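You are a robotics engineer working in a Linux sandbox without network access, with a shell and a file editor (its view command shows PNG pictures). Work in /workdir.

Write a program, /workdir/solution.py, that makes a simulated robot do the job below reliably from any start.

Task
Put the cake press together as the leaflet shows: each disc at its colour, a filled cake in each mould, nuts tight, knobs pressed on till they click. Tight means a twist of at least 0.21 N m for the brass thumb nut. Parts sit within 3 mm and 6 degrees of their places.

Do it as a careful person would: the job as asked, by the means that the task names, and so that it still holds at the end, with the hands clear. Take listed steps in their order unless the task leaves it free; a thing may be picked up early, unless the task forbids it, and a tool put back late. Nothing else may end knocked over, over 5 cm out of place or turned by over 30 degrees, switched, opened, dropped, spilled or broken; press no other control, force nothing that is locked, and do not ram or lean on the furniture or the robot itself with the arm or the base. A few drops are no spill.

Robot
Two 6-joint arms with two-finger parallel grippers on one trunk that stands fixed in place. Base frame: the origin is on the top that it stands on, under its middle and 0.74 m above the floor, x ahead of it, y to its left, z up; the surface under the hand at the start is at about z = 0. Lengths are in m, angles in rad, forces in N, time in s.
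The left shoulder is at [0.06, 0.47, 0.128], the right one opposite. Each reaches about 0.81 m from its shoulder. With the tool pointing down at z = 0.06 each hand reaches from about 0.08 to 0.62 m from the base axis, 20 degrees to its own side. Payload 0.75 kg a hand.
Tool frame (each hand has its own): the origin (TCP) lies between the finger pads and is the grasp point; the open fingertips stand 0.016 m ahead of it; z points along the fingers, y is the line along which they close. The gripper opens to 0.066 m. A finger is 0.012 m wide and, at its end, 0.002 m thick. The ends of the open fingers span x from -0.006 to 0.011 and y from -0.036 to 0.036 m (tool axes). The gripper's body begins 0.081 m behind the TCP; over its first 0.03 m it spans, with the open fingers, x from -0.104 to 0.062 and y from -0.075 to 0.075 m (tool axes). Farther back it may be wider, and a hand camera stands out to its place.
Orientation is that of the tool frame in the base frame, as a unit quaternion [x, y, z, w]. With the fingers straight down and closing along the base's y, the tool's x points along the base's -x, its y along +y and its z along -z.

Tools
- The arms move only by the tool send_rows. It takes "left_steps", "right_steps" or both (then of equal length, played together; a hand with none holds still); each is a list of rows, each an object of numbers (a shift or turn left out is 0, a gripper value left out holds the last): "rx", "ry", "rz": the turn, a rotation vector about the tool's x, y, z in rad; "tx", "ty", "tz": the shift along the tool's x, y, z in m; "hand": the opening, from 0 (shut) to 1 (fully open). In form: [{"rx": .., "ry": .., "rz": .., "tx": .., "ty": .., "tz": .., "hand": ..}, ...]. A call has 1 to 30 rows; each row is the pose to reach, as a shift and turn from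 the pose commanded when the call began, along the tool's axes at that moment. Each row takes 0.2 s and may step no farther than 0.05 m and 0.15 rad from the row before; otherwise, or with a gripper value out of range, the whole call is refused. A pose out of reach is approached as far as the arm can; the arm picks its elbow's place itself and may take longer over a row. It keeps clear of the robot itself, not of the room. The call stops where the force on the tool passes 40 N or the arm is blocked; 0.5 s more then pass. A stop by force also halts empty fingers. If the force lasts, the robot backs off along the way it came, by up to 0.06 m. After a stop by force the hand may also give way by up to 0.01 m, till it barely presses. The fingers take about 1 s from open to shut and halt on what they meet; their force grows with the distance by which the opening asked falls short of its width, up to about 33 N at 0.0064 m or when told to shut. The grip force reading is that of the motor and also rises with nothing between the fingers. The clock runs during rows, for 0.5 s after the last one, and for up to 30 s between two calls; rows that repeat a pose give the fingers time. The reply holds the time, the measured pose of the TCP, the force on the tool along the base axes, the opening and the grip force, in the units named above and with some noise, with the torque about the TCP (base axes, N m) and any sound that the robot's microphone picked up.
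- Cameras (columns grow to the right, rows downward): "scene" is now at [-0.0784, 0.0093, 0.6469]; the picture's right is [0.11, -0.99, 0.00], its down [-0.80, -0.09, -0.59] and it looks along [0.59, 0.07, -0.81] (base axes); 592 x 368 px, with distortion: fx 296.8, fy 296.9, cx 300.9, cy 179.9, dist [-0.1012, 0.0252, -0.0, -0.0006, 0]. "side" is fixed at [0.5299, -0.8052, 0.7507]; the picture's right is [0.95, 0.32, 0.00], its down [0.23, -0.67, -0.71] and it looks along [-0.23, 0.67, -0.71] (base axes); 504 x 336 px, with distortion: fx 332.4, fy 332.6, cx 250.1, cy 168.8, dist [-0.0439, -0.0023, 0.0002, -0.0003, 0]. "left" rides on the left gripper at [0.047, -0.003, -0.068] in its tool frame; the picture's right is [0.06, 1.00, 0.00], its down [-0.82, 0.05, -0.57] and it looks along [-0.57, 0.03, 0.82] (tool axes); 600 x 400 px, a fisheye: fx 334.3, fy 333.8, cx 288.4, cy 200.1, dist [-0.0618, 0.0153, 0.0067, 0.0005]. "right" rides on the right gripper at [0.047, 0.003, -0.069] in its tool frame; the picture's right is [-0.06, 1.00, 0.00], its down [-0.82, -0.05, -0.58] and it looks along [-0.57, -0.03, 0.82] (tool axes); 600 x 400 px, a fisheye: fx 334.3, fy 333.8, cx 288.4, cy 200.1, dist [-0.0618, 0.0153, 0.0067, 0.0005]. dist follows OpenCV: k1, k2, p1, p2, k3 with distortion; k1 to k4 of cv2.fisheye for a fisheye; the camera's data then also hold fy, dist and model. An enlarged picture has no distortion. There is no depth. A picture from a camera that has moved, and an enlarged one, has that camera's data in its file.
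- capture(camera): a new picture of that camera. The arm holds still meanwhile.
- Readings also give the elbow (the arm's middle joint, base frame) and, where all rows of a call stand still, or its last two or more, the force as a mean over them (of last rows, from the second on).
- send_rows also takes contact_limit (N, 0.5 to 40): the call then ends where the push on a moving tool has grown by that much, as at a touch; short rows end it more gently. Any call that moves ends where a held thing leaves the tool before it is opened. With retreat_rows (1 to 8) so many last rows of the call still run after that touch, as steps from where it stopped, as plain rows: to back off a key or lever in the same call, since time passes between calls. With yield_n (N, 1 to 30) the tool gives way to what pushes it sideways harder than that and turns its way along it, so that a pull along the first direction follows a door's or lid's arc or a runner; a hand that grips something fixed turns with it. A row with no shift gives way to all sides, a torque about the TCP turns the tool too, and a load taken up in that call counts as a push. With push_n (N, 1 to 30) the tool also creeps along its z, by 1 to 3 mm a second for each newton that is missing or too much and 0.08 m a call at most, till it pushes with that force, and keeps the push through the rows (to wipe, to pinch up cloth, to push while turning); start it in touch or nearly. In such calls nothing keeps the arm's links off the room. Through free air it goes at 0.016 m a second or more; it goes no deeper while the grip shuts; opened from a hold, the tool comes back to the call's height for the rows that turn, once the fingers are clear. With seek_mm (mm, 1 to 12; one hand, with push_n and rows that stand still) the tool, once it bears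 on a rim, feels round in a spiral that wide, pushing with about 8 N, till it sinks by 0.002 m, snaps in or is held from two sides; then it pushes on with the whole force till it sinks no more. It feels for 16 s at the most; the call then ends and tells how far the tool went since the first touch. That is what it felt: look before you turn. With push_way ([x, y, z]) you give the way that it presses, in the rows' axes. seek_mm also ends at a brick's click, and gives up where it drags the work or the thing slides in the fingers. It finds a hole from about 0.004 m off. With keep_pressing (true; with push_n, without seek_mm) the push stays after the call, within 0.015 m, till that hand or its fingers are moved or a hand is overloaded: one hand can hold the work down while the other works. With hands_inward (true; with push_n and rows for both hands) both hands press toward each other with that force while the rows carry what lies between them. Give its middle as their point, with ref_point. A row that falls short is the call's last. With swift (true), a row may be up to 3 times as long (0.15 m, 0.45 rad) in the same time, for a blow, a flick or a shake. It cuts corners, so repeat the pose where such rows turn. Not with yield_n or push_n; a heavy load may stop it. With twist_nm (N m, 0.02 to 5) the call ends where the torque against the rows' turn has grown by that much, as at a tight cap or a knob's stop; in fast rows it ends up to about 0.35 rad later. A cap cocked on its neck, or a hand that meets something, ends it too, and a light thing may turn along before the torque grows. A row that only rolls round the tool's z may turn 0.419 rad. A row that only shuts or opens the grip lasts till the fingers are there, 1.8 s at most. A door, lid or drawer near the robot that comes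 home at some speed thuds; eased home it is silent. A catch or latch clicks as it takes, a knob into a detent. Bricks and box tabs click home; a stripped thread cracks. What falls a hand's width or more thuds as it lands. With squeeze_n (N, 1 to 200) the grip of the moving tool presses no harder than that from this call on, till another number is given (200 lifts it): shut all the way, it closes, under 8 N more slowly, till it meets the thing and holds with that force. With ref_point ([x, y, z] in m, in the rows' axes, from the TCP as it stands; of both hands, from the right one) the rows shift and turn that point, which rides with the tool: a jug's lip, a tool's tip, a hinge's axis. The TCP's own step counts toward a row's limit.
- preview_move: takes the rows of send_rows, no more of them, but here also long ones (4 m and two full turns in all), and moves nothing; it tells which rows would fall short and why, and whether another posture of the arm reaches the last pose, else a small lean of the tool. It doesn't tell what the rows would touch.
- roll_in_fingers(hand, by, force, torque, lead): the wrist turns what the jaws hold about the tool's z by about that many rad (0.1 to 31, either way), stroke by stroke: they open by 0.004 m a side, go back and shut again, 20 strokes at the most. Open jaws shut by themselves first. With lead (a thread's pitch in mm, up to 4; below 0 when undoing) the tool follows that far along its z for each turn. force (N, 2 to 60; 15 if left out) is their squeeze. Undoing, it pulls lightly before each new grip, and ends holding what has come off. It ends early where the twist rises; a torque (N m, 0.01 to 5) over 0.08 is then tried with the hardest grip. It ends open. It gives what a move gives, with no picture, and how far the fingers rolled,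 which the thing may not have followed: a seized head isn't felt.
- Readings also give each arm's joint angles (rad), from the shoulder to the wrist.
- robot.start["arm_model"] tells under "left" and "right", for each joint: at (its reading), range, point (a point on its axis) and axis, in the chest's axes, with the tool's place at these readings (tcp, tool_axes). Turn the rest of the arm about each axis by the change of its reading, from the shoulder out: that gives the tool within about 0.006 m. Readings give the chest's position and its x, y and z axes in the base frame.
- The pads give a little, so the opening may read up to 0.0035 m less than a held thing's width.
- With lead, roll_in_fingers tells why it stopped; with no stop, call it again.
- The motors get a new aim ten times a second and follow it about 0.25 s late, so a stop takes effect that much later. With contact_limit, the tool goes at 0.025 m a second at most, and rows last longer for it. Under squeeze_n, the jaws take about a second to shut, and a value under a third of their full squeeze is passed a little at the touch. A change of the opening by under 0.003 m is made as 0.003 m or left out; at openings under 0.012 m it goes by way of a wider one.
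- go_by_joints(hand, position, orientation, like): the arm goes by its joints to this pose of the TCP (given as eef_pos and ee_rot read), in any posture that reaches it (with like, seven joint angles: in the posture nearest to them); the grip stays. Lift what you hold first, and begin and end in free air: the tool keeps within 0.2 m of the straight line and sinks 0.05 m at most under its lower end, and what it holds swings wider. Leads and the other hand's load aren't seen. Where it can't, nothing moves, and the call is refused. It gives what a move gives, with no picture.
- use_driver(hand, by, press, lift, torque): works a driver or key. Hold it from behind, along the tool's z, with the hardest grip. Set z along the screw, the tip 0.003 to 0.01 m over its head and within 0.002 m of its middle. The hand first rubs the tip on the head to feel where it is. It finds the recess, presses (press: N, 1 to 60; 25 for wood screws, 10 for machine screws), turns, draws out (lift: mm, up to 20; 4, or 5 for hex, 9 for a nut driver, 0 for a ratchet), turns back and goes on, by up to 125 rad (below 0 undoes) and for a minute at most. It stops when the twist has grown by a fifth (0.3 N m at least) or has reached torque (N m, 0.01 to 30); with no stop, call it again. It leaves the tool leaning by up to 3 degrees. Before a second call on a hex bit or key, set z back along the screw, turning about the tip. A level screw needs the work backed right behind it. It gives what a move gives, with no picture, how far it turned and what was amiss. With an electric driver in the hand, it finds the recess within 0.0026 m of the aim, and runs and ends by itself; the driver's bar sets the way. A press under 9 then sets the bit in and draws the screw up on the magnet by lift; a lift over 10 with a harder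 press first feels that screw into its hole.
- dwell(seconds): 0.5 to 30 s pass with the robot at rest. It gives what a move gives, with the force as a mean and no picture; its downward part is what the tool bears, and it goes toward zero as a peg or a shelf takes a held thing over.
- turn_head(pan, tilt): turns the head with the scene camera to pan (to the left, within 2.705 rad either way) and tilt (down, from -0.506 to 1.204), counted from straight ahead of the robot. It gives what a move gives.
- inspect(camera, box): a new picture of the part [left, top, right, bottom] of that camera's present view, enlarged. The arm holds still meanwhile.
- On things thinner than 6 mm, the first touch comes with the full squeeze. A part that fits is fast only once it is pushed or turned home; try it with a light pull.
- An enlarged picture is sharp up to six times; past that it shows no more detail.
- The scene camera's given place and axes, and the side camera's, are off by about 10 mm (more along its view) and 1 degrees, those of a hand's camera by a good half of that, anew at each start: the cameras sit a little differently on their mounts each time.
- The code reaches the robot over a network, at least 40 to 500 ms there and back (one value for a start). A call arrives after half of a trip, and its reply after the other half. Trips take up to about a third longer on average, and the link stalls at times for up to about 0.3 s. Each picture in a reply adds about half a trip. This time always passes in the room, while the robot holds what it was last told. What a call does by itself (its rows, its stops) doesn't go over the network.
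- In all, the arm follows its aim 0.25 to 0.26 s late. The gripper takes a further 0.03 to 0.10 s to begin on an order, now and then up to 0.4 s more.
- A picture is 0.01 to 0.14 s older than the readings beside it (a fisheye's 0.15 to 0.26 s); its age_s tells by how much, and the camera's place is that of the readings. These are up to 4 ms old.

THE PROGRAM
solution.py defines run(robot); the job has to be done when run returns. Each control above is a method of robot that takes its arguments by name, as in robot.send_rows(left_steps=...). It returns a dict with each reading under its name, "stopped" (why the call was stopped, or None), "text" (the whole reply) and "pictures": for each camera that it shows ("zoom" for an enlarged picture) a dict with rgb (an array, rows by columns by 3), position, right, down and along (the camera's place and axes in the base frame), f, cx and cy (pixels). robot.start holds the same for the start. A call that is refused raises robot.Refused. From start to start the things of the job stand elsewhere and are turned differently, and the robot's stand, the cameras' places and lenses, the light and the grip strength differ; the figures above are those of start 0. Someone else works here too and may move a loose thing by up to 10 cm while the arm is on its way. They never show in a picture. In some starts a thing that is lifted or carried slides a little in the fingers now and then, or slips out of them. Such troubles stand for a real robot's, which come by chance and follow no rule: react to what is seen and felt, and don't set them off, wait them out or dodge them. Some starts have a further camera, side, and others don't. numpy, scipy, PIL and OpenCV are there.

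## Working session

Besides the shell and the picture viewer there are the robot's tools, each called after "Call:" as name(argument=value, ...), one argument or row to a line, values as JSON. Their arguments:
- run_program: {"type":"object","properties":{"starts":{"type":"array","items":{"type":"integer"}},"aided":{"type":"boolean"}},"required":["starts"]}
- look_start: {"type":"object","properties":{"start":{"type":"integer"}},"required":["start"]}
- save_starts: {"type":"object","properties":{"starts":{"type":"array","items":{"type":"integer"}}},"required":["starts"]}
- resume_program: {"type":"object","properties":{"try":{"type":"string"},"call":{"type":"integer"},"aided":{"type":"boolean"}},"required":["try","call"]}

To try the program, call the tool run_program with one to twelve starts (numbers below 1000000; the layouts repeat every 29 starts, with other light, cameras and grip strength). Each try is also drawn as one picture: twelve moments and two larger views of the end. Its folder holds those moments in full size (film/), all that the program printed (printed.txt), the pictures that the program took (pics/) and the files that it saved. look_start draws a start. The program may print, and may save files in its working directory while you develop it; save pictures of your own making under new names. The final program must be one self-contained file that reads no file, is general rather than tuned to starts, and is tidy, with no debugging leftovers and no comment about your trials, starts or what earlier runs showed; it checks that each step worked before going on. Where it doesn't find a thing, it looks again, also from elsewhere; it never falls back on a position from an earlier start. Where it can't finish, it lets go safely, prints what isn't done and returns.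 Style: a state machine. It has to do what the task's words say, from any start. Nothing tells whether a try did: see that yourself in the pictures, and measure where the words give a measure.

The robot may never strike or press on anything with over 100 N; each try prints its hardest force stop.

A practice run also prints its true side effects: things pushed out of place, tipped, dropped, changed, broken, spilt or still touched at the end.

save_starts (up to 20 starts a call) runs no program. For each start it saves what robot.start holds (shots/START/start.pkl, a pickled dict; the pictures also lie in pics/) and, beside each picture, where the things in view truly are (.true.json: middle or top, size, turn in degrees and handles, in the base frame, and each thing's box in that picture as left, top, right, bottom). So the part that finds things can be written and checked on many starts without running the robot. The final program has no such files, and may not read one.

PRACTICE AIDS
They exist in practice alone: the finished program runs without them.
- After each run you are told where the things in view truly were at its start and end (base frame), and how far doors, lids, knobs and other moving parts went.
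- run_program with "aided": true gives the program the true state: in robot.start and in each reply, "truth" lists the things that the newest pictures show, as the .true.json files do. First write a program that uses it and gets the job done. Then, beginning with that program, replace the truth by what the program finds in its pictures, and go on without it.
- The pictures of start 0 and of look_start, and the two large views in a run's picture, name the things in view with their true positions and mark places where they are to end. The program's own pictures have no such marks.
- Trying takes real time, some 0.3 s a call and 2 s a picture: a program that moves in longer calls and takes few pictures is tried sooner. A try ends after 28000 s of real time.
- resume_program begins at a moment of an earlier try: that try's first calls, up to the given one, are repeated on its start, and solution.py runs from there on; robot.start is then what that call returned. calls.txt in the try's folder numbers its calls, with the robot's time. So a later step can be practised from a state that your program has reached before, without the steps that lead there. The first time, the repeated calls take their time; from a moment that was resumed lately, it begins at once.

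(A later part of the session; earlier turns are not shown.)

```bash
cd /workdir && L=$(grep -n "^class State" solution.py | cut -d: -f1) && sed -n "$((L+481)),\$p" solution.py; echo ------; grep -n -i "start [0-9]\|run [0-9]\|trial\|debug\|todo\|truth\|open(\"\|pickle\|np.load\|imwrite\|print(" solution.py
```

```text
    @cached_property
    def gain(self):
        """The factors that give the table's wood its known colour."""
        colours = self.rgb[~self.blocked][::17]
        warm = colours[colours[:, 0] > 1.2 * colours[:, 2] + 10]
        return WOOD / np.median(warm if len(warm) else colours, 0)

    def pixels(self, points):
        """Where points of the camera's frame lie in the picture."""
        x, y, z = np.moveaxis(points, -1, 0)
        k = self.dist
        if self.model == "fisheye":
            radius = np.maximum(np.hypot(x, y), 1e-12)
            angle = np.minimum(np.arctan2(radius, z), 1.5)
            scale = angle * np.polyval([k[3], k[2], k[1], k[0], 1], angle ** 2) / radius
            x, y = x * scale, y * scale
        else:
            x, y = x / np.maximum(z, 1e-3), y / np.maximum(z, 1e-3)
            if self.model:
                square = np.minimum(x * x + y * y, 4.0)
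                scale = np.polyval([k[4], k[1], k[0], 1], square)
                x, y = (x * scale + 2 * k[2] * x * y + k[3] * (square + 2 * x * x),
                        y * scale + 2 * k[3] * x * y + k[2] * (square + 2 * y * y))
        return np.stack([x, y], -1) * self.focal + self.centre

    def project(self, points):
        """Where points of the room lie in the picture."""
        return self.pixels(apply(inverse(self.camera), points))

    def rays(self, pixels):
        """The directions, in the camera's frame, in which pixels look."""
        flat = (np.asarray(pixels, float).reshape(-1, 2) - self.centre) / self.focal
        if self.model == "fisheye":
            radius = angle = length(flat)
            for _ in range(8):
                angle = radius / np.polyval([*self.dist[::-1], 1], angle ** 2)
            return np.c_[unit(flat) * np.sin(angle)[:, None], np.cos(angle)]
        if self.model:
            flat = cv2.undistortPointsIter(flat[:, None], np.eye(3), self.dist, None, None,
                                           (cv2.TERM_CRITERIA_COUNT, 30, 0))[:, 0]
        return unit(np.c_[flat, np.ones(len(flat))])

    def on_level(self, pixels, height):
        """The points of the room at that height which the pixels show."""
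        rays, eye = self.rays(pixels) @ self.camera[:3, :3].T, self.camera[:3, 3]
        return eye + rays * (height - eye[2]) / rays[:, 2:]

    def shows(self, pixels, border=3):
        """Which pixels are in the picture and not covered by the robot."""
        inside = ((pixels > border) & (pixels < self.size - 1 - border)).all(-1)
        spots = np.clip(np.round(pixels), 0, self.size - 1).astype(int)
        return inside & ~self.blocked[spots[..., 1], spots[..., 0]]

    def close_to(self, point):
        """Whether the picture shows details of less than a millimetre there."""
        return self.focal[0] * MM > 1.8 * length(point - self.camera[:3, 3])

    def unshaded(self):
        """The view with nothing but its hues, so that light and shade make no edges."""
        view = copy(self)
        levels = np.log(cv2.GaussianBlur(self.rgb, (0, 0), 0.7) + 6)
        view.rgb, view._directions = 250 * (levels - levels.mean(-1, keepdims=True)), {}
        return view

    def without_relief(self):
        """The view without thin bright lines, such as the ridges of a pattern."""
        view, brush = copy(self), cv2.getStructuringElement(cv2.MORPH_ELLIPSE, (9, 9))
        view.rgb, view._directions = cv2.morphologyEx(self.rgb, cv2.MORPH_OPEN, brush), {}
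        return view

    def directions(self, blur):
        if blur not in self._directions:
            field = edge_directions(self.rgb)
            field[self.blocked] = 0
            self._directions[blur] = cv2.GaussianBlur(field, (0, 0), blur)
        return self._directions[blur]

    def agreement(self, pixels, normals, blur):
        """How well the picture's edges near the pixels run across the normals."""
        x, y = np.moveaxis(normals, -1, 0)
        cos, sin = np.moveaxis(sample(self.directions(blur), pixels), -1, 0)
        return ((x * x - y * y) * cos + 2 * x * y * sin) / (x * x + y * y + 1e-18)

    def edges_near(self, pixels, normals, reach):
        """For each pixel, the offset along its normal to the best edge, and that edge's weight."""
        steps = np.arange(-np.ceil(reach) - 1, np.ceil(reach) + 1.1, 0.5)
        line = pixels[:, None] + steps[:, None] * normals[:, None]
        aside = (normals[:, ::-1] * (1, -1))[:, None]
        left, middle, right = (sample(self.rgb, line + side * aside) for side in (-1, 0, 1))
        profile = (left + middle + right) / 3
        across = length(profile[:, 2:] - profile[:, :-2])
        along = length(right - left)[:, 2:-2] / 2
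        before, peak, after = across[:, :-2], across[:, 1:-1], across[:, 2:]
        steps = steps[2:-2]
        is_edge = (peak >= before) & (peak > after) & (peak > 2.5) & (along < 0.6 * peak)
        merit = is_edge * np.sqrt(peak) * np.exp(-(steps / reach) ** 2)
        best = np.arange(len(pixels)), merit.argmax(1)
        bend = np.minimum(before[best] - 2 * peak[best] + after[best], -1e-6)
        offset = steps[best[1]] + np.clip(0.25 * (before[best] - after[best]) / bend, -0.5, 0.5)
        return offset, is_edge[best] * peak[best] ** 2 / (peak[best] ** 2 + 36)


def sample(image, pixels):
    """The image's values at a two-dimensional array of pixels."""
    return cv2.remap(image, pixels.astype(np.float32), None, cv2.INTER_LINEAR)


def edge_directions(rgb, faint=4.0):
    """Cosine and sine of twice the direction across the edge at each pixel; small where faint."""
    dx = cv2.Sobel(rgb, cv2.CV_32F, 1, 0, scale=1 / 8)
    dy = cv2.Sobel(rgb, cv2.CV_32F, 0, 1, scale=1 / 8)
    xx, yy, xy = (dx * dx).sum(-1), (dy * dy).sum(-1), (dx * dy).sum(-1)
    return np.dstack([xx - yy, 2 * xy]) / (xx + yy + faint ** 2)[..., None]


class Outline:
    """The edges of a shape in one view; placing maps the unknowns to its pose before the camera."""

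    def __init__(self, view, points, tangents, placing):
        self.view, self.points, self.tangents, self.placing = view, points, tangents, placing

    def thinned(self, count):
        step = max(1, len(self.points) // count)
        return Outline(self.view, self.points[::step], self.tangents[::step], self.placing)

    def pixels(self, unknowns):
        return self.view.pixels(apply(self.placing(unknowns), self.points))

    def drawn(self, unknowns):
        """The outline's pixels and its normals there."""
        frame = self.placing(unknowns)
        pixels = self.view.pixels(apply(frame, self.points))
        ahead = self.view.pixels(apply(frame, self.points + 1e-5 * self.tangents))
        return pixels, unit(ahead - pixels)[:, ::-1] * (1, -1)

    def likeness(self, trials, blur):
        """How well the outline runs along edges of the picture, for each trial of the unknowns."""
        scores = []
        ends = np.stack([self.points, self.points + 1e-5 * self.tangents])[:, None]
        for batch in np.array_split(trials, len(trials) // 500 + 1):
            frames = np.array([self.placing(trial) for trial in batch])
            pixels, ahead = self.view.pixels(ends @ frames[:, :3, :3].transpose(0, 2, 1)
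                                             + frames[:, None, :3, 3])
            scores.append(self.view.agreement(pixels, (ahead - pixels)[..., ::-1] * (1, -1), blur).sum(1))
        return np.concatenate(scores)

    def promising(self, trials, blur, count):
        """The trials that look most like the picture, each well apart from the better ones."""
        chosen = []
        for trial in trials[np.argsort(-self.likeness(trials, blur))[:40 * count]]:
            if len(chosen) < count and all(length(self.pixels(trial) - self.pixels(other)).mean() > 2 * blur
                                           for other in chosen):
                chosen.append(trial)
        return chosen

    def matched(self, unknowns, within=1.2):
        """Which of the outline's points have an edge of the picture at them."""
        offset, weight = self.view.edges_near(*self.drawn(unknowns), 2 * within)
        return (np.abs(offset) < within) & (weight > 0.2)


def fit(outlines, start, spread, reaches):
    """Draws the outlines onto the edges near them, searching less far in each round.

    spread holds the standard deviations of the unknowns about zero.
    Returns the unknowns and their covariance.
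    """
    unknowns = np.array(start, float)
    prior = np.diag(np.asarray(spread, float) ** -2.0)
    information = prior
    outlines = [outline for outline in outlines if len(outline.points)]
    for reach in reaches if outlines else ():
        slopes, offsets, weights = [], [], []
        for outline in outlines:
            pixels, normals = outline.drawn(unknowns)
            offset, weight = outline.view.edges_near(pixels, normals, reach)
            moved = [outline.pixels(unknowns + step) for step in 1e-6 * np.eye(len(unknowns))]
            slopes.append(((np.array(moved) - pixels) * normals).sum(-1).T / 1e-6)
            offsets.append(offset)
            weights.append(weight * outline.view.shows(pixels))
        slopes, offsets, weights = np.vstack(slopes), np.hstack(offsets), np.hstack(weights)
        step = np.zeros(len(unknowns))
        for scale in np.array([1.0, 0.6, 0.4, 0.3, 0.3]) * reach:
            trust = weights / (1 + ((offsets - slopes @ step) / scale) ** 2) ** 2
            weighted = slopes.T * trust / max(1.0, reach / 2) ** 2
            information = weighted @ slopes + prior
            step = np.linalg.solve(information, weighted @ offsets - prior @ unknowns)
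        unknowns += step
    return unknowns, np.linalg.inv(information)


SURE = 0.7   # a match that leaves no doubt about what is seen
COCKED = 9 * DEG
GOLDEN_ANGLE = 2.39996   # steps of this turn spread evenly round a circle


def visible_edges(thing, view, others):
    """The thing's edges, in the room's frame, that the view shows past the other things."""
    eye = view.camera[:3, 3]
    points, tangents = thing.shape.outline(apply(inverse(thing.frame), eye))
    points, tangents = apply(thing.frame, points), tangents @ thing.frame[:3, :3].T
    seen = view.shows(view.project(points))
    for other in others:
        if other is not thing and seen.any():
            back = inverse(other.frame)
            seen[seen] = ~other.shape.hides(apply(back, eye), apply(back, points[seen]), 1.5 * MM)
    return np.hstack([points, tangents])[seen]


def span(limit, step):
    return np.arange(-round(limit / step), round(limit / step) + 1) * step


def twists(**spans):
    """All twists that combine the given values of x, y, z, rx, ry and rz."""
    values = [spans.get(name, (0,)) for name in ("x", "y", "z", "rx", "ry", "rz")]
    return np.array(list(itertools.product(*values)), float)


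def register(things, view, pivot, spread, others=(), trials=None, blur=2.0, tries=1):
    """The motion that brings the things to where the view shows them.

    They may shift along and turn about the pivot's axes, each by about its spread. The fit
    begins with the trial twists that look most like the picture. Returns the motion, the
    share of the outline that the picture bears out, and the twist's covariance.
    """
    others = [other for other in others if other not in things]
    spread = np.maximum(spread, 1e-7)
    before, back = inverse(view.camera) @ pivot, inverse(pivot)

    def motion(twist):
        return pivot @ nudged(np.eye(4), twist) @ back

    def outline_at(twist):
        moved = [thing.moved(motion(twist)) for thing in things]
        edges = np.vstack([visible_edges(thing, view, moved + others) for thing in moved])
        undo = back @ inverse(motion(twist))
        return Outline(view, apply(undo, edges[:, :3]), edges[:, 3:] @ undo[:3, :3].T,
                       lambda unknowns: before @ nudged(np.eye(4), unknowns))

    starts = [np.zeros(6)]
    if trials is not None:
        outline = outline_at(starts[0]).thinned(200)
        if len(outline.points):
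            starts = outline.promising(trials, blur, tries)
    best = np.eye(4), 0.0, np.diag(spread ** 2)
    roughness = things[0].shape.roughness
    for twist in starts:
        for reaches in ((2.5 * blur, 2 * blur, 1.5 * blur, 3), (3, 2, 2, 1.5)):
            outline = outline_at(twist)
            twist, covariance = fit([outline], twist, spread, np.maximum(reaches, 1.5 * roughness ** 2))
        if len(outline.points) >= 12:
            match = outline.matched(twist, 1.2 * roughness).sum() / (len(outline.points) + 6)
            if match > best[1]:
                best = motion(twist), match, covariance
    return best


def measure(thing, view, spread, others=(), axes=None, **search):
    """The thing where the view shows it; it turns about its own origin."""
    motion, match, _ = register([thing], view, pose(axes, thing.place), spread, others, **search)
    return replace(thing.moved(motion), match=match)


def in_place(part, view, others):
    """A seated part where the view shows it, within its play."""
    return measure(part, view, (0.001, 0.001, 0, 0, 0, 0), others,
                   trials=twists(x=span(0.002, 0.0005), y=span(0.002, 0.0005)))


def nut_by_lobes(nut, view, spread, axes=None, **spans):
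    """The nut where a view from close by shows its lobes. It is sought over the spans, at any turn."""
    seen = measure(replace(nut, shape=LOBED_NUT), view, (*spread, 0.5), axes=axes,
                   trials=twists(rz=span(12 * DEG, 6 * DEG), **spans), tries=4)
    return replace(seen, shape=nut.shape)


def best_of(sights):
    return max(sights, key=lambda seen: seen.match)


def shows_pattern(disc, view):
    """Whether the face that a disc turns upward has the fine relief of a pattern."""
    steps = span(0.02, 0.0004)
    grid = np.dstack([*np.meshgrid(steps, steps), np.full((len(steps), len(steps)), 0.006)])
    face = np.log(sample(view.rgb, view.project(disc.centre + grid)).sum(-1) + 10)
    relief = np.abs(cv2.GaussianBlur(face, (0, 0), 1) - cv2.GaussianBlur(face, (0, 0), 3))
    return np.percentile(relief[np.abs(length(grid[..., :2]) - 0.015) < 0.004], 85) > 0.02


def shows_dome(cake, view):
    """Whether a cake is widest low down, as it is when it lies on its flat base."""
    guess, shifts = replace(cake, frame=upright(*(cake.centre - CAKE.middle))), span(0.004, 0.001)
    seen = measure(guess, view, (0.01, 0.01, 0.02, 0, 0, 0), tries=3,
                   trials=twists(x=shifts, y=shifts, z=np.arange(0, 0.009, 0.002)))
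    return seen.place[2] < guess.place[2] + 0.0028


def face_up(part, view):
    """Whether a disc or a cake that lies flat has its top upward. From afar they pass for upright."""
    if not view.close_to(part.centre):
        return True
    if part.kind is DISC:
        return shows_pattern(part, view)
    steep = unit(view.camera[:3, 3] - part.centre)[2] > 0.82
    return shows_dome(part, view) if steep else not part.fallen


def sharpened(part, view):
    """The measured part with what only a view from close by tells: a nut's lobes, or which face is up."""
< truncated lines 312-1892 >
...k(f"the {kind.name} does not sit in its place")
            if kind is KNOB:
                return State.PRESS if self.brace else State.BRACE_ROD
        askew = seen.match > 0.5 and length(self.bench.strays(part, self.job[1])).max() > kind.leeway
        return State.CENTRE if askew and self.nudges < NUDGES else State.ACCEPT

    def check_mould(self):
        """After a mishap with a cake, looks whether one is in the mould that is to be filled."""
        bench, index = self.bench, self.job[1]
        mould = bench.seated[MOULD, index]
        inside = [part for part in bench.loose if length(part.centre[:2] - mould.place[:2]) < 0.02]
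        self.hover_over(mould, *inside)
        view = self.arm.look()
        if in_place(mould, view, bench.fixtures).match < 0.3:
            raise Setback("the mould is not seen in its place")
        cake = cake_in(mould, view)
        self.unchecked.remove(index)
        self.nudges = 0
        if cake is None:
            return State.CHOOSE
        bench.loose = [part for part in bench.loose if part not in inside] + [cake]
        self.transfer = Transfer(cake, Grip(CAKE), self.stance, bench.seat_of(CAKE, index), final=True, cost=0)
        return State.LIFT_CAKE if cake.fallen else State.VERIFY_CAKE

    def lift_cake(self):
        """Reaches for the faces of a cake that stands on its edge in the mould, to turn it over on the table."""
        arm, cake, mould = self.arm, self.transfer.part, self.receiver()
        for _ in range(2):
            self.stance = pinch_stance(arm, self.bench, mould, cake)
            arm.open(self.stance.opening)
            self.travel(arm, self.stance.gate)
            cake.frame = cake_on_edge(mould, arm.look()).frame
        arm.settle(self.stance.way[1], 0.8 * MM)
        self.transfer = replace(self.transfer, grip=Grip(CAKE, flat=True), pick=self.stance, final=False)
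        return State.GRASP

    def sink_cake(self):
        """Lets go of the cake as low as the fingers can open in the mould, so that it has no room to turn over."""
        arm, goal = self.arm, self.tool_over(self.aim_point(), 0)
        goal[2, 3] += CAKE.entry - 0.0055 - apply(goal, FINGER_BALLS[:, :3])[:, 2].min()
        arm.settle(goal, 0.8 * MM, 3)
        for _ in range(4):
            arm.open(arm.opening + 0.0025)
            arm.shut(CAKE.squeeze)
            if not arm.grips(CAKE.width):
                if not arm.empty:
                    arm.open(arm.opening + 0.006)
                self.hand_over()
                arm.follow(climb(arm, arm.tool, arm.tool[2, 3] + 0.025))
                return State.VIEW_CAKE
            goal[2, 3] = arm.tool[2, 3] + 0.0015
            arm.move_straight(goal)
        raise Setback("the cake does not leave the fingers")

    def view_cake(self):
        self.hover_over(self.receiver(), self.transfer.part)
        return State.VERIFY_CAKE

    def verify_cake(self):
        cake, mould, view = self.transfer.part, self.receiver(), self.arm.look()
        before = mould.frame
        self.find_receiver(view)
        self.stance = replace(self.stance, way=mould.frame @ inverse(before) @ self.stance.way)
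        seen = cake_in(mould, view)
        if seen is None:
            self.bench.loose.remove(cake)
            raise Setback("there is no cake in the mould")
        cake.frame = seen.frame
        if cake.fallen:
            raise Setback("the cake stands on its edge in the mould")
        error = length(seen.place - self.transfer.goal[:3, 3])
        if self.nudges and seen.match > 0.6 and error < (CAKE.leeway if self.nudges < NUDGES else 0.003):
            return State.ACCEPT
        self.nudge("the cake does not lie right in its mould")
        return State.LEVEL_CAKE if seen.match <= 0.6 and self.nudges % 2 else State.CENTRE_CAKE

    def level_cake(self):
        """A cake that hangs askew in its mould looks off centre: the fingertips press that side down."""
        arm, cake, seat = self.arm, self.transfer.part, self.transfer.goal[:3, 3]
        top = self.fingertips_at(seat + 0.012 * unit(cake.place - seat) + (CAKE.height + 0.002) * UP)
        arm.open(0)
        for height in (0.035, 0, 0.035):
            arm.move_straight(shifted(top, height * UP))
        return State.VIEW_CAKE

    def centre_cake(self):
        """Rocks the mould on its disc to all sides, so that its wall sweeps the cake to the disc's middle."""
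        arm, stance, mould, seat = self.arm, self.stance, self.receiver(), self.transfer.goal[:3, 3]
        way, shift = unit(seat - self.transfer.part.place), (seat - mould.place) * (1, 1, 0)
        arm.settle(stance.tool, 0.8 * MM)
        arm.shut(200)
        for quarters in (2, 1, 3, 0):
            side = rotation(quarters * np.pi / 2 * UP) @ way
            rocked = pose(rotation(4 * DEG * np.cross(UP, side)), seat + 0.0012 * side + 0.003 * UP)
            arm.move_straight(rocked @ shifted(stance.tool, shift - seat))
            arm.push(arm.tool, 1.5 * side)
        mould.frame = shifted(mould.frame, shift)
        arm.settle(shifted(stance.tool, shift), 0.8 * MM, 3)
        arm.open(stance.opening)
        arm.move_straight(stance.gate)
        return State.VIEW_CAKE

    def perch_nut(self):
        """Sets the nut on the start of its thread, a little aside after each catch on the top of the stud."""
        arm = self.arm
        goal = shifted(self.tool_over(self.aim_point(), NUT.perch - 0.001), self.aside)
        if self.nudges:
            arm.settle(shifted(goal, 0.007 * UP), 0.5 * MM, 3)
        for _ in range(2):
            if arm.tool[2, 3] - goal[2, 3] > 0.002:
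                arm.move_straight(goal)
        self.find_held(arm.look())
        if arm.tool[2, 3] - goal[2, 3] > 0.002 or arm.held.moved(arm.tool).tilt > COCKED:
            self.nudge("the nut keeps catching on the top of its stud")
            return State.ALIGN
        self.nudges = 0
        self.hand_over()
        return State.RELEASE

    def screw(self):
        """Runs the nut down stroke by stroke till it meets the bar."""
        arm = self.arm
        for _ in range(16):
            near = self.regrip_nut() < PITCH + 0.0006
            arm.shut(200 if near else 12)
            angle = min(arm.limits[1, 5] - 0.03 - arm.joints[5], 4.4 if near else 6)
            reply = arm.roll(angle, 0.15 if near else 0.4, 0.8 * PITCH * angle / (2 * np.pi), twist_nm=0.07)
            if near and reply["stopped"]:
                return State.TIGHTEN
        raise Setback("the nut does not run down")

    def tighten(self):
        """Twists on in small steps till the wrist reads enough torque, or the fingers slip round."""
        arm = self.arm
        self.regrip_nut(PAD[0])
        arm.shut(200)
        joints, torques, reached = arm.joints, [0.0, 0.0], 0.0
        while reached < AIMED_TORQUE and len(torques) < 50:
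            joints[5] += 0.018
            torques.append(arm.send([arm.aim(joints, 0)] * 2)[arm.hand + "_moment"][2] - WRIST_FRICTION)
            reached = max(reached, np.mean(torques[-3:]))
        if reached < TIGHT + 0.02:
            raise Setback("the nut is not tight yet")
        self.tight = True
        return State.RELEASE

    def press(self):
        """Bears down on the knob with the fingertips, harder and harder, till it is heard to snap on."""
        arm, knob = self.arm, self.transfer.part
        top = self.fingertips_at(knob.place + KNOB.height * UP)
        arm.open(0.013)
        arm.settle(shifted(top, 0.008 * UP), 0.6 * MM)
        arm.move_straight(shifted(top, 0.001 * UP))
        start = aim = arm.tool
        for force in range(5, 34, 2):
            if self.fastened or arm.tool[2, 3] < start[2, 3] - 0.007:
                break
            arm.push(aim, -force * UP)
            aim = shifted(aim, difference(start, arm.tool)[:3] * (1, 1, 0))
        arm.move_straight(shifted(top, 0.015 * UP))
        if not self.fastened:
            raise Setback("the knob did not click")
        return State.RELEASE

    def centre(self):
        """Lifts a plunger a little, by its rod or its knob, and lets it down upright in the middle."""
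        arm, part, tool = self.arm, self.transfer.part, self.stance.tool
        self.nudges += 1
        arm.settle(shifted(tool, (*self.bench.strays(part, self.job[1]).mean(0), 0)), 0.6 * MM)
        arm.shut(200)
        arm.settle(shifted(tool, 0.003 * UP), 0.5 * MM)
        return State.RELEASE

    def accept(self):
        self.withdraw_brace()
        self.bench.loose.remove(self.transfer.part)
        self.bench.seated[self.job] = self.transfer.part
        self.failures, self.nudges, self.tight = Counter(), 0, False
        for arm in self.arms:
            arm.clicked = False
        return State.CHOOSE

    def inspect(self):
        """A last look at the whole press, with the hands clear."""
        self.use(None)
        plan = self.bench.overview()
        for (kind, index), part in self.bench.seated.items():
            if kind in (BAR, NUT, KNOB) and not self.bench.confirms(plan, part):
                print(f"Not confirmed by the last look: {kind.name} {index + 1}")
        return State.DONE

    def recover(self):
        """Tries again with a part that is still held, puts it back, or clears the hands for a new look."""
        arm, count = self.arm, self.setbacks[self.job]
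        if arm is None:
            return State.SURVEY
        arm.relax()
        if arm.held and not arm.empty and not self.fastened:
            self.withdraw_brace()
            if count % 2 == 0 or count >= PATIENCE:
                goal = resting_place(self.arms, self.bench, self.transfer)
                self.transfer = replace(self.transfer, goal=goal, final=False, brace=None)
            return State.BRACE_ROD if self.transfer.brace else State.CARRY
        if arm.held and self.fastened:
            self.hand_over()
        arm.held = None
        if self.job and self.job[0] is CAKE:
            self.unchecked = set(range(len(STATIONS)))
        if self.stance:
            arm.open(self.stance.opening)
        self.withdraw_brace()
        return State.ACCEPT if self.job and self.fastened else State.SURVEY

    def give_up(self):
        """Sets down what is held, clears the hands and tells what is not done."""
        for arm in self.arms:
            with suppress(*self.troubles):
                if arm.held:
                    arm.sink_till_touch()
                    arm.open(self.stance.opening)
                    arm.held = None
        for clear in (self.withdraw_brace, partial(self.use, None)):
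            with suppress(*self.troubles):
                clear()
        print("Not done:", ", ".join(f"{kind.name} {index + 1}" for kind, index in JOBS
                                     if (kind, index) not in self.bench.seated))
        return State.DONE


def run(robot):
    assembly = Assembly(robot)
    while assembly.state is not State.DONE:
        assembly.step()
------
617:    def likeness(self, trials, blur):
618:        """How well the outline runs along edges of the picture, for each trial of the unknowns."""
621:        for batch in np.array_split(trials, len(trials) // 500 + 1):
622:            frames = np.array([self.placing(trial) for trial in batch])
628:    def promising(self, trials, blur, count):
629:        """The trials that look most like the picture, each well apart from the better ones."""
631:        for trial in trials[np.argsort(-self.likeness(trials, blur))[:40 * count]]:
632:            if len(chosen) < count and all(length(self.pixels(trial) - self.pixels(other)).mean() > 2 * blur
634:                chosen.append(trial)
701:def register(things, view, pivot, spread, others=(), trials=None, blur=2.0, tries=1):
705:    begins with the trial twists that look most like the picture. Returns the motion, the
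723:    if trials is not None:
726:            starts = outline.promising(trials, blur, tries)
749:                   trials=twists(x=span(0.002, 0.0005), y=span(0.002, 0.0005)))
755:                   trials=twists(rz=span(12 * DEG, 6 * DEG), **spans), tries=4)
776:                   trials=twists(x=shifts, y=shifts, z=np.arange(0, 0.009, 0.002)))
811:        trials = twists(x=shifts, y=shifts, rz=span(7 * DEG * guess.on_side, 7 * DEG))
813:                                    others, trials, blur=2.5, tries=1 if guess.on_side else 3)
877:        return measure(part, view, (0.003, 0, 0, 0, 0, 0), axes=axes, trials=twists(x=span(0.004, 0.0005)))
888:                  *(measure(part, view, (0.005, 0.0005, 0.02, 0.005, 0.1, yaw), axes=axes, trials=trials, tries=3)
889:                    for trials in (None, slides))]
912:    trials, sights = twists(x=span(0.003, 0.0015), y=span(0.01, 0.002), rz=span(7 * DEG, 7 * DEG)), []
916:                                    (0.002, 0.01, 0.001, 0.1, 0, 0.3), [Thing(MOULD_MOUTH, mould.frame)], trials, 2.5)
925:                    trials=twists(x=span(0.004, 0.001), y=span(0.004, 0.001)))
1036:    trials = twists(x=span(0.008, 0.002), y=span(0.008, 0.002))
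1038:        trials = twists(rz=span(np.pi / 2, 0.5 * DEG))
1044:            part = measure(part, plan, (0.01, 0.01, 0, 0, 0, 3 * (kind is BAR)), fixtures, trials=trials, tries=3)
1191:        trials = twists(x=shifts, y=shifts, z=span(0.03, 0.003))
1192:        score = sum(outline.thinned(80).likeness(trials, 3) for outline in outlines)
1193:        twist, covariance = fit(outlines, trials[score.argmax()], self.SPREAD[:6], (8, 6, 5, 4, 3, 2, 2, 2))
1481:        trials = twists(x=shifts, y=shifts, z=span(0.024, 0.008), rz=span(3 * DEG, DEG))
1483:                                    trials=trials, blur=3)
1491:        trials = twists(x=shifts, y=shifts, rz=span(20 * DEG, DEG))
1493:                        trials=trials, blur=3, tries=3)
1522:        trials = twists(x=span(0.1, 0.005), y=span(0.2, 0.005), rz=span(9 * DEG, 1.5 * DEG))
1523:        leaflet = measure(guess, plan, (0.1, 0.2, 0, 0, 0, 0.2), trials=trials, blur=4, tries=6)
1980:            print(f"Setback in {self.state.name}: {trouble}")
2034:        trials = twists(x=span(0.008, 0.001), y=span(0.008, 0.001), rz=span(8 * DEG * part.on_side, 4 * DEG))
2036:            trials = twists(x=span(0.008, 0.001), y=span(0.12, 0.002), rz=span(3 * DEG, DEG))
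2038:                       rotation(yaw_of(part.frame) * UP), trials=trials, tries=3)
2155:        trials = twists(x=span(0.005, 0.001), y=span(0.005, 0.001), z=span(perch / 2, 0.001))
2161:            sights.append(measure(part, arm.look(), spread, self.bench.things, trials=trials, tries=3))
2202:                trials = twists(rx=span(limit, 0.5 * DEG), ry=span(limit, 0.5 * DEG),
2206:                                                     self.bench.things, trials, 3, 3)
2560:                print(f"Not confirmed by the last look: {kind.name} {index + 1}")
2596:        print("Not done:", ", ".join(f"{kind.name} {index + 1}" for kind, index in JOBS
```

```bash
cd /workdir && sed -n 1925,2385p solution.py
```

```text
# ---------------------------------------------------------------------------
# The state machine
# ---------------------------------------------------------------------------

State = Enum("State", """
    CLEAR_VIEW SURVEY CALIBRATE SEARCH
    CHOOSE APPROACH GRASP CARRY ALIGN ENTER LOWER SET_DOWN RELEASE VERIFY CENTRE ACCEPT
    CHECK_MOULD LIFT_CAKE SINK_CAKE VIEW_CAKE VERIFY_CAKE LEVEL_CAKE CENTRE_CAKE
    PERCH_NUT SCREW TIGHTEN
    BRACE_ROD PRESS
    INSPECT RECOVER GIVE_UP DONE
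""")

HEAD_TILT = 1.09
# Where a hand looks at the plate from to learn its geometry: x, y to its own side, z, pitch, roll.
LOOKOUTS = ((0.28, 0.36, 0.26, 0.0, 0.0), (0.43, 0.30, 0.21, 0.0, 0.25), (0.45, 0.14, 0.20, 0.2, 0.0),
            (0.30, 0.17, 0.27, 0.3, -0.25), (0.14, 0.24, 0.20, 0.0, 0.2), (0.16, 0.06, 0.23, 0.2, -0.2),
            (0.20, -0.03, 0.19, 0.0, 0.0))
JOBS = [(kind, index) for kind in KINDS for index in range(len(kind.places))]
PATIENCE = 8            # setbacks with one part before giving up
NUDGES = 5              # tries to centre a part that has play
PITCH = 0.00125
WRIST_FRICTION = 0.06   # N m of the torque reading that do not reach the nut
TIGHT = 0.21
AIMED_TORQUE = 0.27


def park_pose(arm):
    return pose(DOWNWARD, (0.28, 0.5 * arm.side, 0.288))


class Assembly:
    """Each state is the method of its name, and returns the next state."""

    def __init__(self, robot):
        self.robot = robot
        self.bench = Bench(robot)
        self.arms = [Arm(robot, hand) for hand in SHOULDERS]
        self.arm = None        # the arm at work; the other one is parked, or braces a rod
        self.job = None        # the kind of part and the index of the place that is being filled
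        self.transfer = None
        self.stance = None
        self.grasped = None    # the held part as it sat when the fingers closed
        self.brace = None
        self.tight = False
        self.setbacks = Counter()   # for each job
        self.failures = Counter()   # for each grip, in the present job
        self.nudges = 0
        self.unchecked = set()      # moulds into which a cake may have fallen
        self.state = State.CLEAR_VIEW

    def step(self):
        try:
            self.state = getattr(self, self.state.name.lower())()
        except self.troubles as trouble:
            print(f"Setback in {self.state.name}: {trouble}")
            self.setbacks[self.job] += 1
            if self.transfer:
                self.failures[self.transfer.grip, self.transfer.pick.arm] += 1
            self.state = State.RECOVER if self.setbacks[self.job] < PATIENCE + 3 else State.GIVE_UP

    # -- Helpers -------------------------------------------------------------

    @property
    def troubles(self):
        """What may end a step early: a failed check, a refused call or a fit that breaks down."""
        return Setback, self.robot.Refused, ValueError

    @property
    def fastened(self):
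        return self.arm.clicked if self.job[0] is KNOB else self.tight

    @property
    def aside(self):
        """How far beside its aim a part is tried: not at all at first, then another way after each catch."""
        return rotation(GOLDEN_ANGLE * self.nudges * UP) @ (MM * bool(self.nudges), 0, 0)

    def nudge(self, complaint):
        """Counts one more small correction; too many of them are a setback."""
        self.nudges = (self.nudges + 1) % (NUDGES + 1)
        if not self.nudges:
            raise Setback(complaint)

    def travel(self, arm, goal, legs=3):
        """Takes the tool up, across and down to the goal, or so many legs of that way."""
        hands = [Thing(GRIPPER, other.tool) for other in self.arms if other is not arm]
        arm.relax()
        arm.follow(np.vstack(plan_way(arm, goal, self.bench.things + hands)[:legs]))

    def use(self, arm):
        """Parks the arm at work, unless it is this one."""
        if self.arm not in (arm, None):
            self.travel(self.arm, park_pose(self.arm))
        self.arm = arm

    def lookouts(self):
        """Takes the arm at work round the plate, and yields a picture from each side."""
        arm = self.arm
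        for x, y, z, pitch, roll in LOOKOUTS:
            place = np.array([x, y * arm.side, z])
            way = self.bench.plate.place - place
            turn = Rotation.from_euler("ZYX", (np.arctan2(way[1], way[0]), pitch, roll * arm.side))
            self.travel(arm, pose(turn.as_matrix() @ DOWNWARD, place))
            yield arm.look()

    def find_part(self):
        """Measures the part that is to be taken and moves the stance with it. Tells whether it rests as thought."""
        part, long = self.transfer.part, self.transfer.part.kind is BAR
        view, others = self.arm.look(), self.bench.all_but(part)
        trials = twists(x=span(0.008, 0.001), y=span(0.008, 0.001), rz=span(8 * DEG * part.on_side, 4 * DEG))
        if long:
            trials = twists(x=span(0.008, 0.001), y=span(0.12, 0.002), rz=span(3 * DEG, DEG))
        seen = measure(part, view, (0.01, 0.01 + 0.1 * long, 0.0005, 0, 0, 0.1 * (long or part.on_side)), others,
                       rotation(yaw_of(part.frame) * UP), trials=trials, tries=3)
        seen = sharpened(seen, view)
        if seen.match < SURE and part.kind.rests:
            turned = best_pose(part, view, others)
            if turned.match > max(seen.match + 0.08, 0.5):
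                seen = turned
        if seen.match < 0.4 or length(seen.centre - part.centre) > 0.015:
            self.bench.loose.remove(part)
            self.bench.ghosts.append(part)
            raise Setback(f"the {part.kind.name} is not where it was")
        turn = difference(seen.frame, part.frame)[3:] if long else np.cross(part.axis, seen.axis)
        as_thought = seen.axis @ part.axis > 0.98 and abs(seen.centre[2] - part.centre[2]) < 0.003
        frame = nudged(part.frame, np.r_[seen.place - part.place, turn]) if as_thought else seen.frame
        self.stance = replace(self.stance, way=frame @ inverse(part.frame) @ self.stance.way)
        part.frame = frame
        return as_thought

    def find_held(self, view):
        """Measures how the part sits in the fingers. Tells whether it was made out."""
        arm, kind, tool = self.arm, self.arm.held.kind, self.arm.tool
        if arm.empty:
            raise Setback(f"the {kind.name} has slipped out of the fingers")
        part = part_in_fingers(self.grasped.moved(tool), view, tool)
        if part.match > 0.4 and arm.grips(self.transfer.grip.width):
            arm.held = part.moved(inverse(tool))
            return True
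        if self.transfer.final:
            raise Setback(f"the {kind.name} is not in the fingers as it was")
        return False

    def tool_over(self, seat, height):
        """The tool's pose that holds the part at a height over its seat, turned as it is to rest there."""
        yaw = yaw_of(inverse(seat) @ self.arm.tool @ self.arm.held.frame)
        if self.arm.held.kind is BAR:
            yaw = np.pi * round(yaw / np.pi)
        return shifted(seat, height * UP) @ upright(0, 0, 0, yaw) @ inverse(self.arm.held.frame)

    def receiver(self):
        """The seated part that the held one has to go onto, if there is one."""
        kind, index = self.job
        below = {MOULD: DISC, CAKE: MOULD, PLUNGER: MOULD}.get(kind)
        return self.bench.seated.get((below, index)) if self.transfer.final else None

    def find_receiver(self, view):
        receiver = self.receiver()
        if receiver:
            others = self.bench.fixtures + ([self.arm.held.moved(self.arm.tool)] if self.arm.held else [])
            seen = in_place(receiver, view, others)
            if seen.match > 0.6 and length(seen.place[:2] - self.transfer.goal[:2, 3]) < 0.003:
                receiver.frame = seen.frame

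    def aim_point(self):
        """Where the held part has to go."""
        goal, receiver = self.transfer.goal.copy(), self.receiver()
        if receiver:
            goal[:2, 3] = receiver.place[:2]
        if self.job[0] is BAR and self.transfer.final:
            rods = [self.bench.strays(self.bench.seated[PLUNGER, index], index)[1] for index in range(len(STATIONS))]
            goal[:2, 3] += (np.min(rods, 0) + np.max(rods, 0)) / 2
        if self.brace:
            clamp = self.brace.arm.tool
            goal[:3, 3] = apply(clamp, apply(inverse(clamp), goal[:3, 3]) * (1, 0, 1))
        return goal

    def fingertips_at(self, place):
        """The tool's pose, turned as in the present stance, that has the fingertips at a place."""
        return pose(self.stance.tool[:3, :3], place) @ pose(place=-TIP_MIDDLE)

    def hand_over(self):
        """Notes that the held part now rests where it is."""
        part = self.transfer.part = replace(self.arm.held.moved(self.arm.tool), shape=self.arm.held.kind.shape)
        self.bench.loose.append(part)
        self.arm.held = None

    def hover_over(self, mould, *contents):
        """Brings the hand that can look into the mould most steeply over it."""
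        stance = easiest_pick(self.arms, mould, self.bench.all_but(mould, *contents))
        if stance is None:
            raise Setback("no hand gets over the mould")
        self.stance = stance
        self.use(stance.arm)
        self.arm.open(stance.opening)
        self.travel(self.arm, shifted(stance.gate, 0.025 * UP))

    def regrip_nut(self, forward=0.0):
        """Lets go of the nut, rolls the wrist back and centres on it. Returns its height over its seat."""
        arm, nut, seat = self.arm, self.transfer.part, self.transfer.goal
        arm.open(NUT.width + 0.01)
        arm.roll(arm.limits[0, 5] + 0.03 - arm.joints[5], 0.4)
        seen = nut_on_stud(nut, seat, arm.look())
        if seen.match < 0.45:
            nut.match = 0
            raise Setback("the nut is not seen on its stud")
        nut.frame = seen.frame
        if nut.tilt > COCKED:
            raise Setback("the nut hangs askew on its stud")
        arm.settle(upright(*nut.place, yaw_of(arm.tool) + np.pi) @ upright(forward, 0) @ Grip(NUT).tool, 0.8 * MM, 3)
        return nut.place[2] - seat[2, 3]

    def withdraw_brace(self):
        if self.brace:
            arm = self.brace.arm
            arm.open(self.brace.opening)
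            self.travel(self.arm, park_pose(self.arm))
            arm.relax()
            if length(difference(arm.tool, self.brace.tool)[:3]) < 0.03:
                arm.follow(arm.joints_for(self.brace.way[1:]))
            self.travel(arm, park_pose(arm))
            self.brace = None

    def find_placed(self):
        """The part that has just been set down, as the best of up to three pictures shows it."""
        arm, part, goal, final = self.arm, self.transfer.part, self.transfer.goal, self.transfer.final
        kind = part.kind
        perch = kind.perch * (final and not self.fastened)
        tilt = 0.02 * (kind in (PLUNGER, BAR))
        spread = (0.003, 0.003, 0.002 * final, tilt, tilt, 0.02 * (kind is BAR or part.on_side))
        trials = twists(x=span(0.005, 0.001), y=span(0.005, 0.001), z=span(perch / 2, 0.001))
        part.frame = pose(goal[:3, :3], (*part.place[:2], goal[2, 3] + perch / 2))
        sights = []
        while len(sights) < 3:
            if sights:
                arm.follow(climb(arm, arm.tool, arm.tool[2, 3] + 0.02))
            sights.append(measure(part, arm.look(), spread, self.bench.things, trials=trials, tries=3))
            if sights[-1].match > 0.55 and sights[-1].place[2] < goal[2, 3] + perch + 0.002:
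                return sights[-1]
        return best_of(sights)

    # -- States --------------------------------------------------------------

    def clear_view(self):
        for arm in self.arms:
            arm.read(self.robot.go_by_joints(hand=arm.hand, position=park_pose(arm)[:3, 3].tolist(),
                                             orientation=[0, 1, 0, 0]))
        self.robot.turn_head(pan=0.0, tilt=HEAD_TILT)
        return State.SURVEY

    def survey(self):
        bench = self.bench
        first = bench.plate is None
        self.use(None)
        plan = bench.overview()
        bench.loose = [part for part in bench.loose
                       if (part.match and bench.on_plate(part)) or bench.confirms(plan, part)]
        if first:
            bench.read_marks(plan)
            bench.find_leaflet(plan)
        bench.take_stock(plan)
        if first:
            bench.find_tray()
        return State.CALIBRATE

    def calibrate(self):
        for arm in self.arms[::-1]:
            if len(arm.geometry.sightings) >= 5:
                continue
            self.use(arm)
            pictures = []
            for opening in (0.02, FULL_OPENING):
                arm.open(opening)
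                pictures.append((arm.capture(), arm.opening))
            arm.geometry.learn_mount(pictures)
            for view in self.lookouts():
                limit = (9 if len(arm.geometry.sightings) < 1 else 3) * DEG
                trials = twists(rx=span(limit, 0.5 * DEG), ry=span(limit, 0.5 * DEG),
                                rz=span(limit / 2, 1.5 * DEG), z=span(limit / 12, 0.012))
                landmarks = [self.bench.plate, *self.bench.loose]
                motion, match, covariance = register(landmarks, view, view.camera, [0.02] * 3 + [0.1] * 3,
                                                     self.bench.things, trials, 3, 3)
                if match > 0.5:
                    arm.geometry.learn(arm.readings, inverse(motion) @ view.camera, covariance)
            if len(arm.geometry.sightings) < 5:
                raise Setback(f"the {arm.hand} hand's camera did not make out the table")
        return State.SEARCH

    def search(self):
        """Looks with the hands for whatever the head has not found."""
        for arm in self.arms:
            if not self.bench.complete:
                self.use(arm)
                for view in itertools.chain([arm.look()], self.lookouts()):
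                    self.bench.take_stock(from_above([view]))
                    if self.bench.complete:
                        break
        return State.CHOOSE

    def choose(self):
        bench = self.bench
        jobs = [job for job in JOBS if job not in bench.seated]
        if not jobs:
            return State.INSPECT
        kind, index = self.job = jobs[0]
        if self.setbacks[self.job] >= PATIENCE:
            return State.GIVE_UP
        if kind is CAKE and index in self.unchecked:
            return State.CHECK_MOULD
        parts = [part for part in bench.loose if part.kind is kind]
        if kind is DISC:
            parts = [part for part in parts
                     if np.argmin([hue_gap(part.colour, mark) for mark in bench.marks]) == index]
        self.transfer = parts and plan_transfer(self.arms, bench, parts, index, self.failures)
        if not self.transfer:
            raise Setback(f"no {kind.name} can be taken")
        return State.APPROACH

    def approach(self):
        self.stance = self.transfer.pick
        self.use(self.stance.arm)
        self.arm.open(self.stance.opening)
        self.travel(self.arm, self.stance.gate)
        if self.transfer.final and perched(self.transfer.part, self.transfer.goal):
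            return State.VERIFY
        if self.find_part():
            self.arm.settle(shifted(self.stance.gate, (0.005 - HOVER) * UP), 1.2 * MM)
            if self.find_part():
                return State.GRASP
        self.setbacks[self.job] += 1
        return State.CHOOSE

    def grasp(self):
        arm, part, grip = self.arm, self.transfer.part, self.transfer.grip
        arm.settle(self.stance.tool, 0.8 * MM)
        arm.shut(part.kind.squeeze)
        if not arm.grips(grip.width):
            raise Setback(f"the fingers missed the {part.kind.name}")
        self.bench.loose.remove(part)
        if part.kind is CAKE and not grip.flat:
            part = replace(part, shape=HELD_CAKE, frame=pose(axes_of(part.axis, arm.tool[:3, 1]), part.place))
        arm.held = self.grasped = part.moved(inverse(arm.tool))
        arm.held.frame[1, 3] -= arm.held.centre[1] if grip.flat else arm.held.place[1]
        if grip.flat:
            self.transfer.goal = resting_place(self.arms, self.bench, self.transfer)
        arm.move_straight(shifted(arm.tool, (0.04 if grip.flat else 0.015) * UP))
        return State.BRACE_ROD if self.transfer.brace else State.CARRY

    def brace_rod(self):
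        """The other hand rests on the bar and clamps the rod upright, so that the knob's push stays off the cake."""
        self.travel(self.arm, park_pose(self.arm))
        stance = self.brace = self.transfer.brace
        arm = stance.arm
        arm.open(stance.opening)
        self.travel(arm, stance.gate)
        arm.move_straight(stance.way[1])
        arm.settle(stance.tool, 0.6 * MM)
        arm.sink_till_touch(0.008, 3)
        arm.roll(arm.tool[2, 1] / arm.tool[2, 0], 0.1)
        arm.shut(200)
        if not arm.grips(PLUNGER.width):
            raise Setback("the fingers missed the plunger's rod")
        return State.CARRY if self.arm.held else State.APPROACH

    def carry(self):
        """Takes the part over its goal leg by leg, with a look before each at whether it has slid."""
        arm, transfer = self.arm, self.transfer
        for legs in (1, 2, 3):
            seen = self.find_held(arm.look())
            stance = place_stance(arm, transfer.grip, transfer.goal, transfer.final,
                                  with_brace(self.bench.things, transfer.brace))
            if stance is None:
                raise Setback(f"the {arm.held.kind.name} cannot be set down as it is held")
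            self.stance = stance
            if legs == 3 and not seen:
                return State.SET_DOWN
            self.travel(arm, stance.gate, legs)
        return State.ALIGN

    def align(self):
        arm, kind, final = self.arm, self.arm.held.kind, self.transfer.final
        for _ in range(1 + final):
            view = arm.look()
            if not self.find_held(view):
                return State.SET_DOWN
            self.find_receiver(view)
            arm.settle(self.tool_over(self.aim_point(), (kind.entry - kind.seat) * final + 0.003),
                       (0.5 if final else 2) * MM)
        if final and kind in (CAKE, NUT):
            return State.SINK_CAKE if kind is CAKE else State.PERCH_NUT
        return State.ENTER if final and kind.halts else State.LOWER

    def set_down(self):
        """Feels the way down to the table with a part that is not made out in the fingers."""
        arm = self.arm
        arm.sink_till_touch(arm.tool[2, 3] - self.stance.tool[2, 3])
        self.hand_over()
        return State.RELEASE

    def enter(self):
        """Eases the part onto what takes it, a little aside after each catch, and then centres them together."""
        arm, kind = self.arm, self.arm.held.kind
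        for height in np.subtract(kind.halts, kind.seat):
            goal = shifted(self.tool_over(self.aim_point(), height), self.aside)
            arm.settle(goal, 0.6 * MM, 2)
            if arm.tool[2, 3] - goal[2, 3] > 0.003:
                self.nudge(f"the {kind.name} keeps catching on the way down")
                return State.ALIGN
        self.nudges = 0
        arm.settle(self.tool_over(self.transfer.goal, height), 0.5 * MM, 3)
        return State.LOWER

    def lower(self):
        arm, kind, final = self.arm, self.arm.held.kind, self.transfer.final
        goal = self.tool_over(self.transfer.goal if kind.halts else self.aim_point(), kind.perch * final - 0.001)
        arm.move_straight(goal)
        if arm.tool[2, 3] - goal[2, 3] > 0.003:
            if not final:
                return State.SET_DOWN
            arm.settle(goal, 1.5 * MM, 3)
        if arm.tool[2, 3] - goal[2, 3] > 0.004:
            raise Setback(f"the {kind.name} does not go down into its place")
        self.hand_over()
        return State.RELEASE

    def release(self):
        arm, part = self.arm, self.transfer.part
        arm.open(self.stance.opening)
        arm.follow(climb(arm, arm.tool, part.place[2] + part.kind.height + TIP + 0.015))
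        if self.brace and self.fastened:
            self.brace.arm.open(self.brace.opening)
        return State.VERIFY

    def verify(self):
        if self.job[0] is NUT and self.transfer.final and not self.fastened:
            return State.SCREW
        part, seen = self.transfer.part, self.find_placed()
        kind, error = part.kind, seen.place - self.transfer.goal[:3, 3]
        if seen.match > 0.35:
            part.frame = seen.frame
        if not self.fastened:
            if seen.match <= 0.35:
                part.match = 0
                raise Setback(f"the {kind.name} is not where it was put")
            if not self.transfer.final:
                return State.CHOOSE
            if length(error[:2]) > 0.005 or error[2] > kind.perch + 0.004:
                raise Setback(f"the {kind.name} does not sit in its place")
            if kind is KNOB:
                return State.PRESS if self.brace else State.BRACE_ROD
        askew = seen.match > 0.5 and length(self.bench.strays(part, self.job[1])).max() > kind.leeway
        return State.CENTRE if askew and self.nudges < NUDGES else State.ACCEPT

    def check_mould(self):
        """After a mishap with a cake, looks whether one is in the mould that is to be filled."""
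        bench, index = self.bench, self.job[1]
        mould = bench.seated[MOULD, index]
        inside = [part for part in bench.loose if length(part.centre[:2] - mould.place[:2]) < 0.02]
        self.hover_over(mould, *inside)
        view = self.arm.look()
        if in_place(mould, view, bench.fixtures).match < 0.3:
```

```bash
cd /workdir && cmp solution.py dev/solution_097.py
```

```text
(no output)
```

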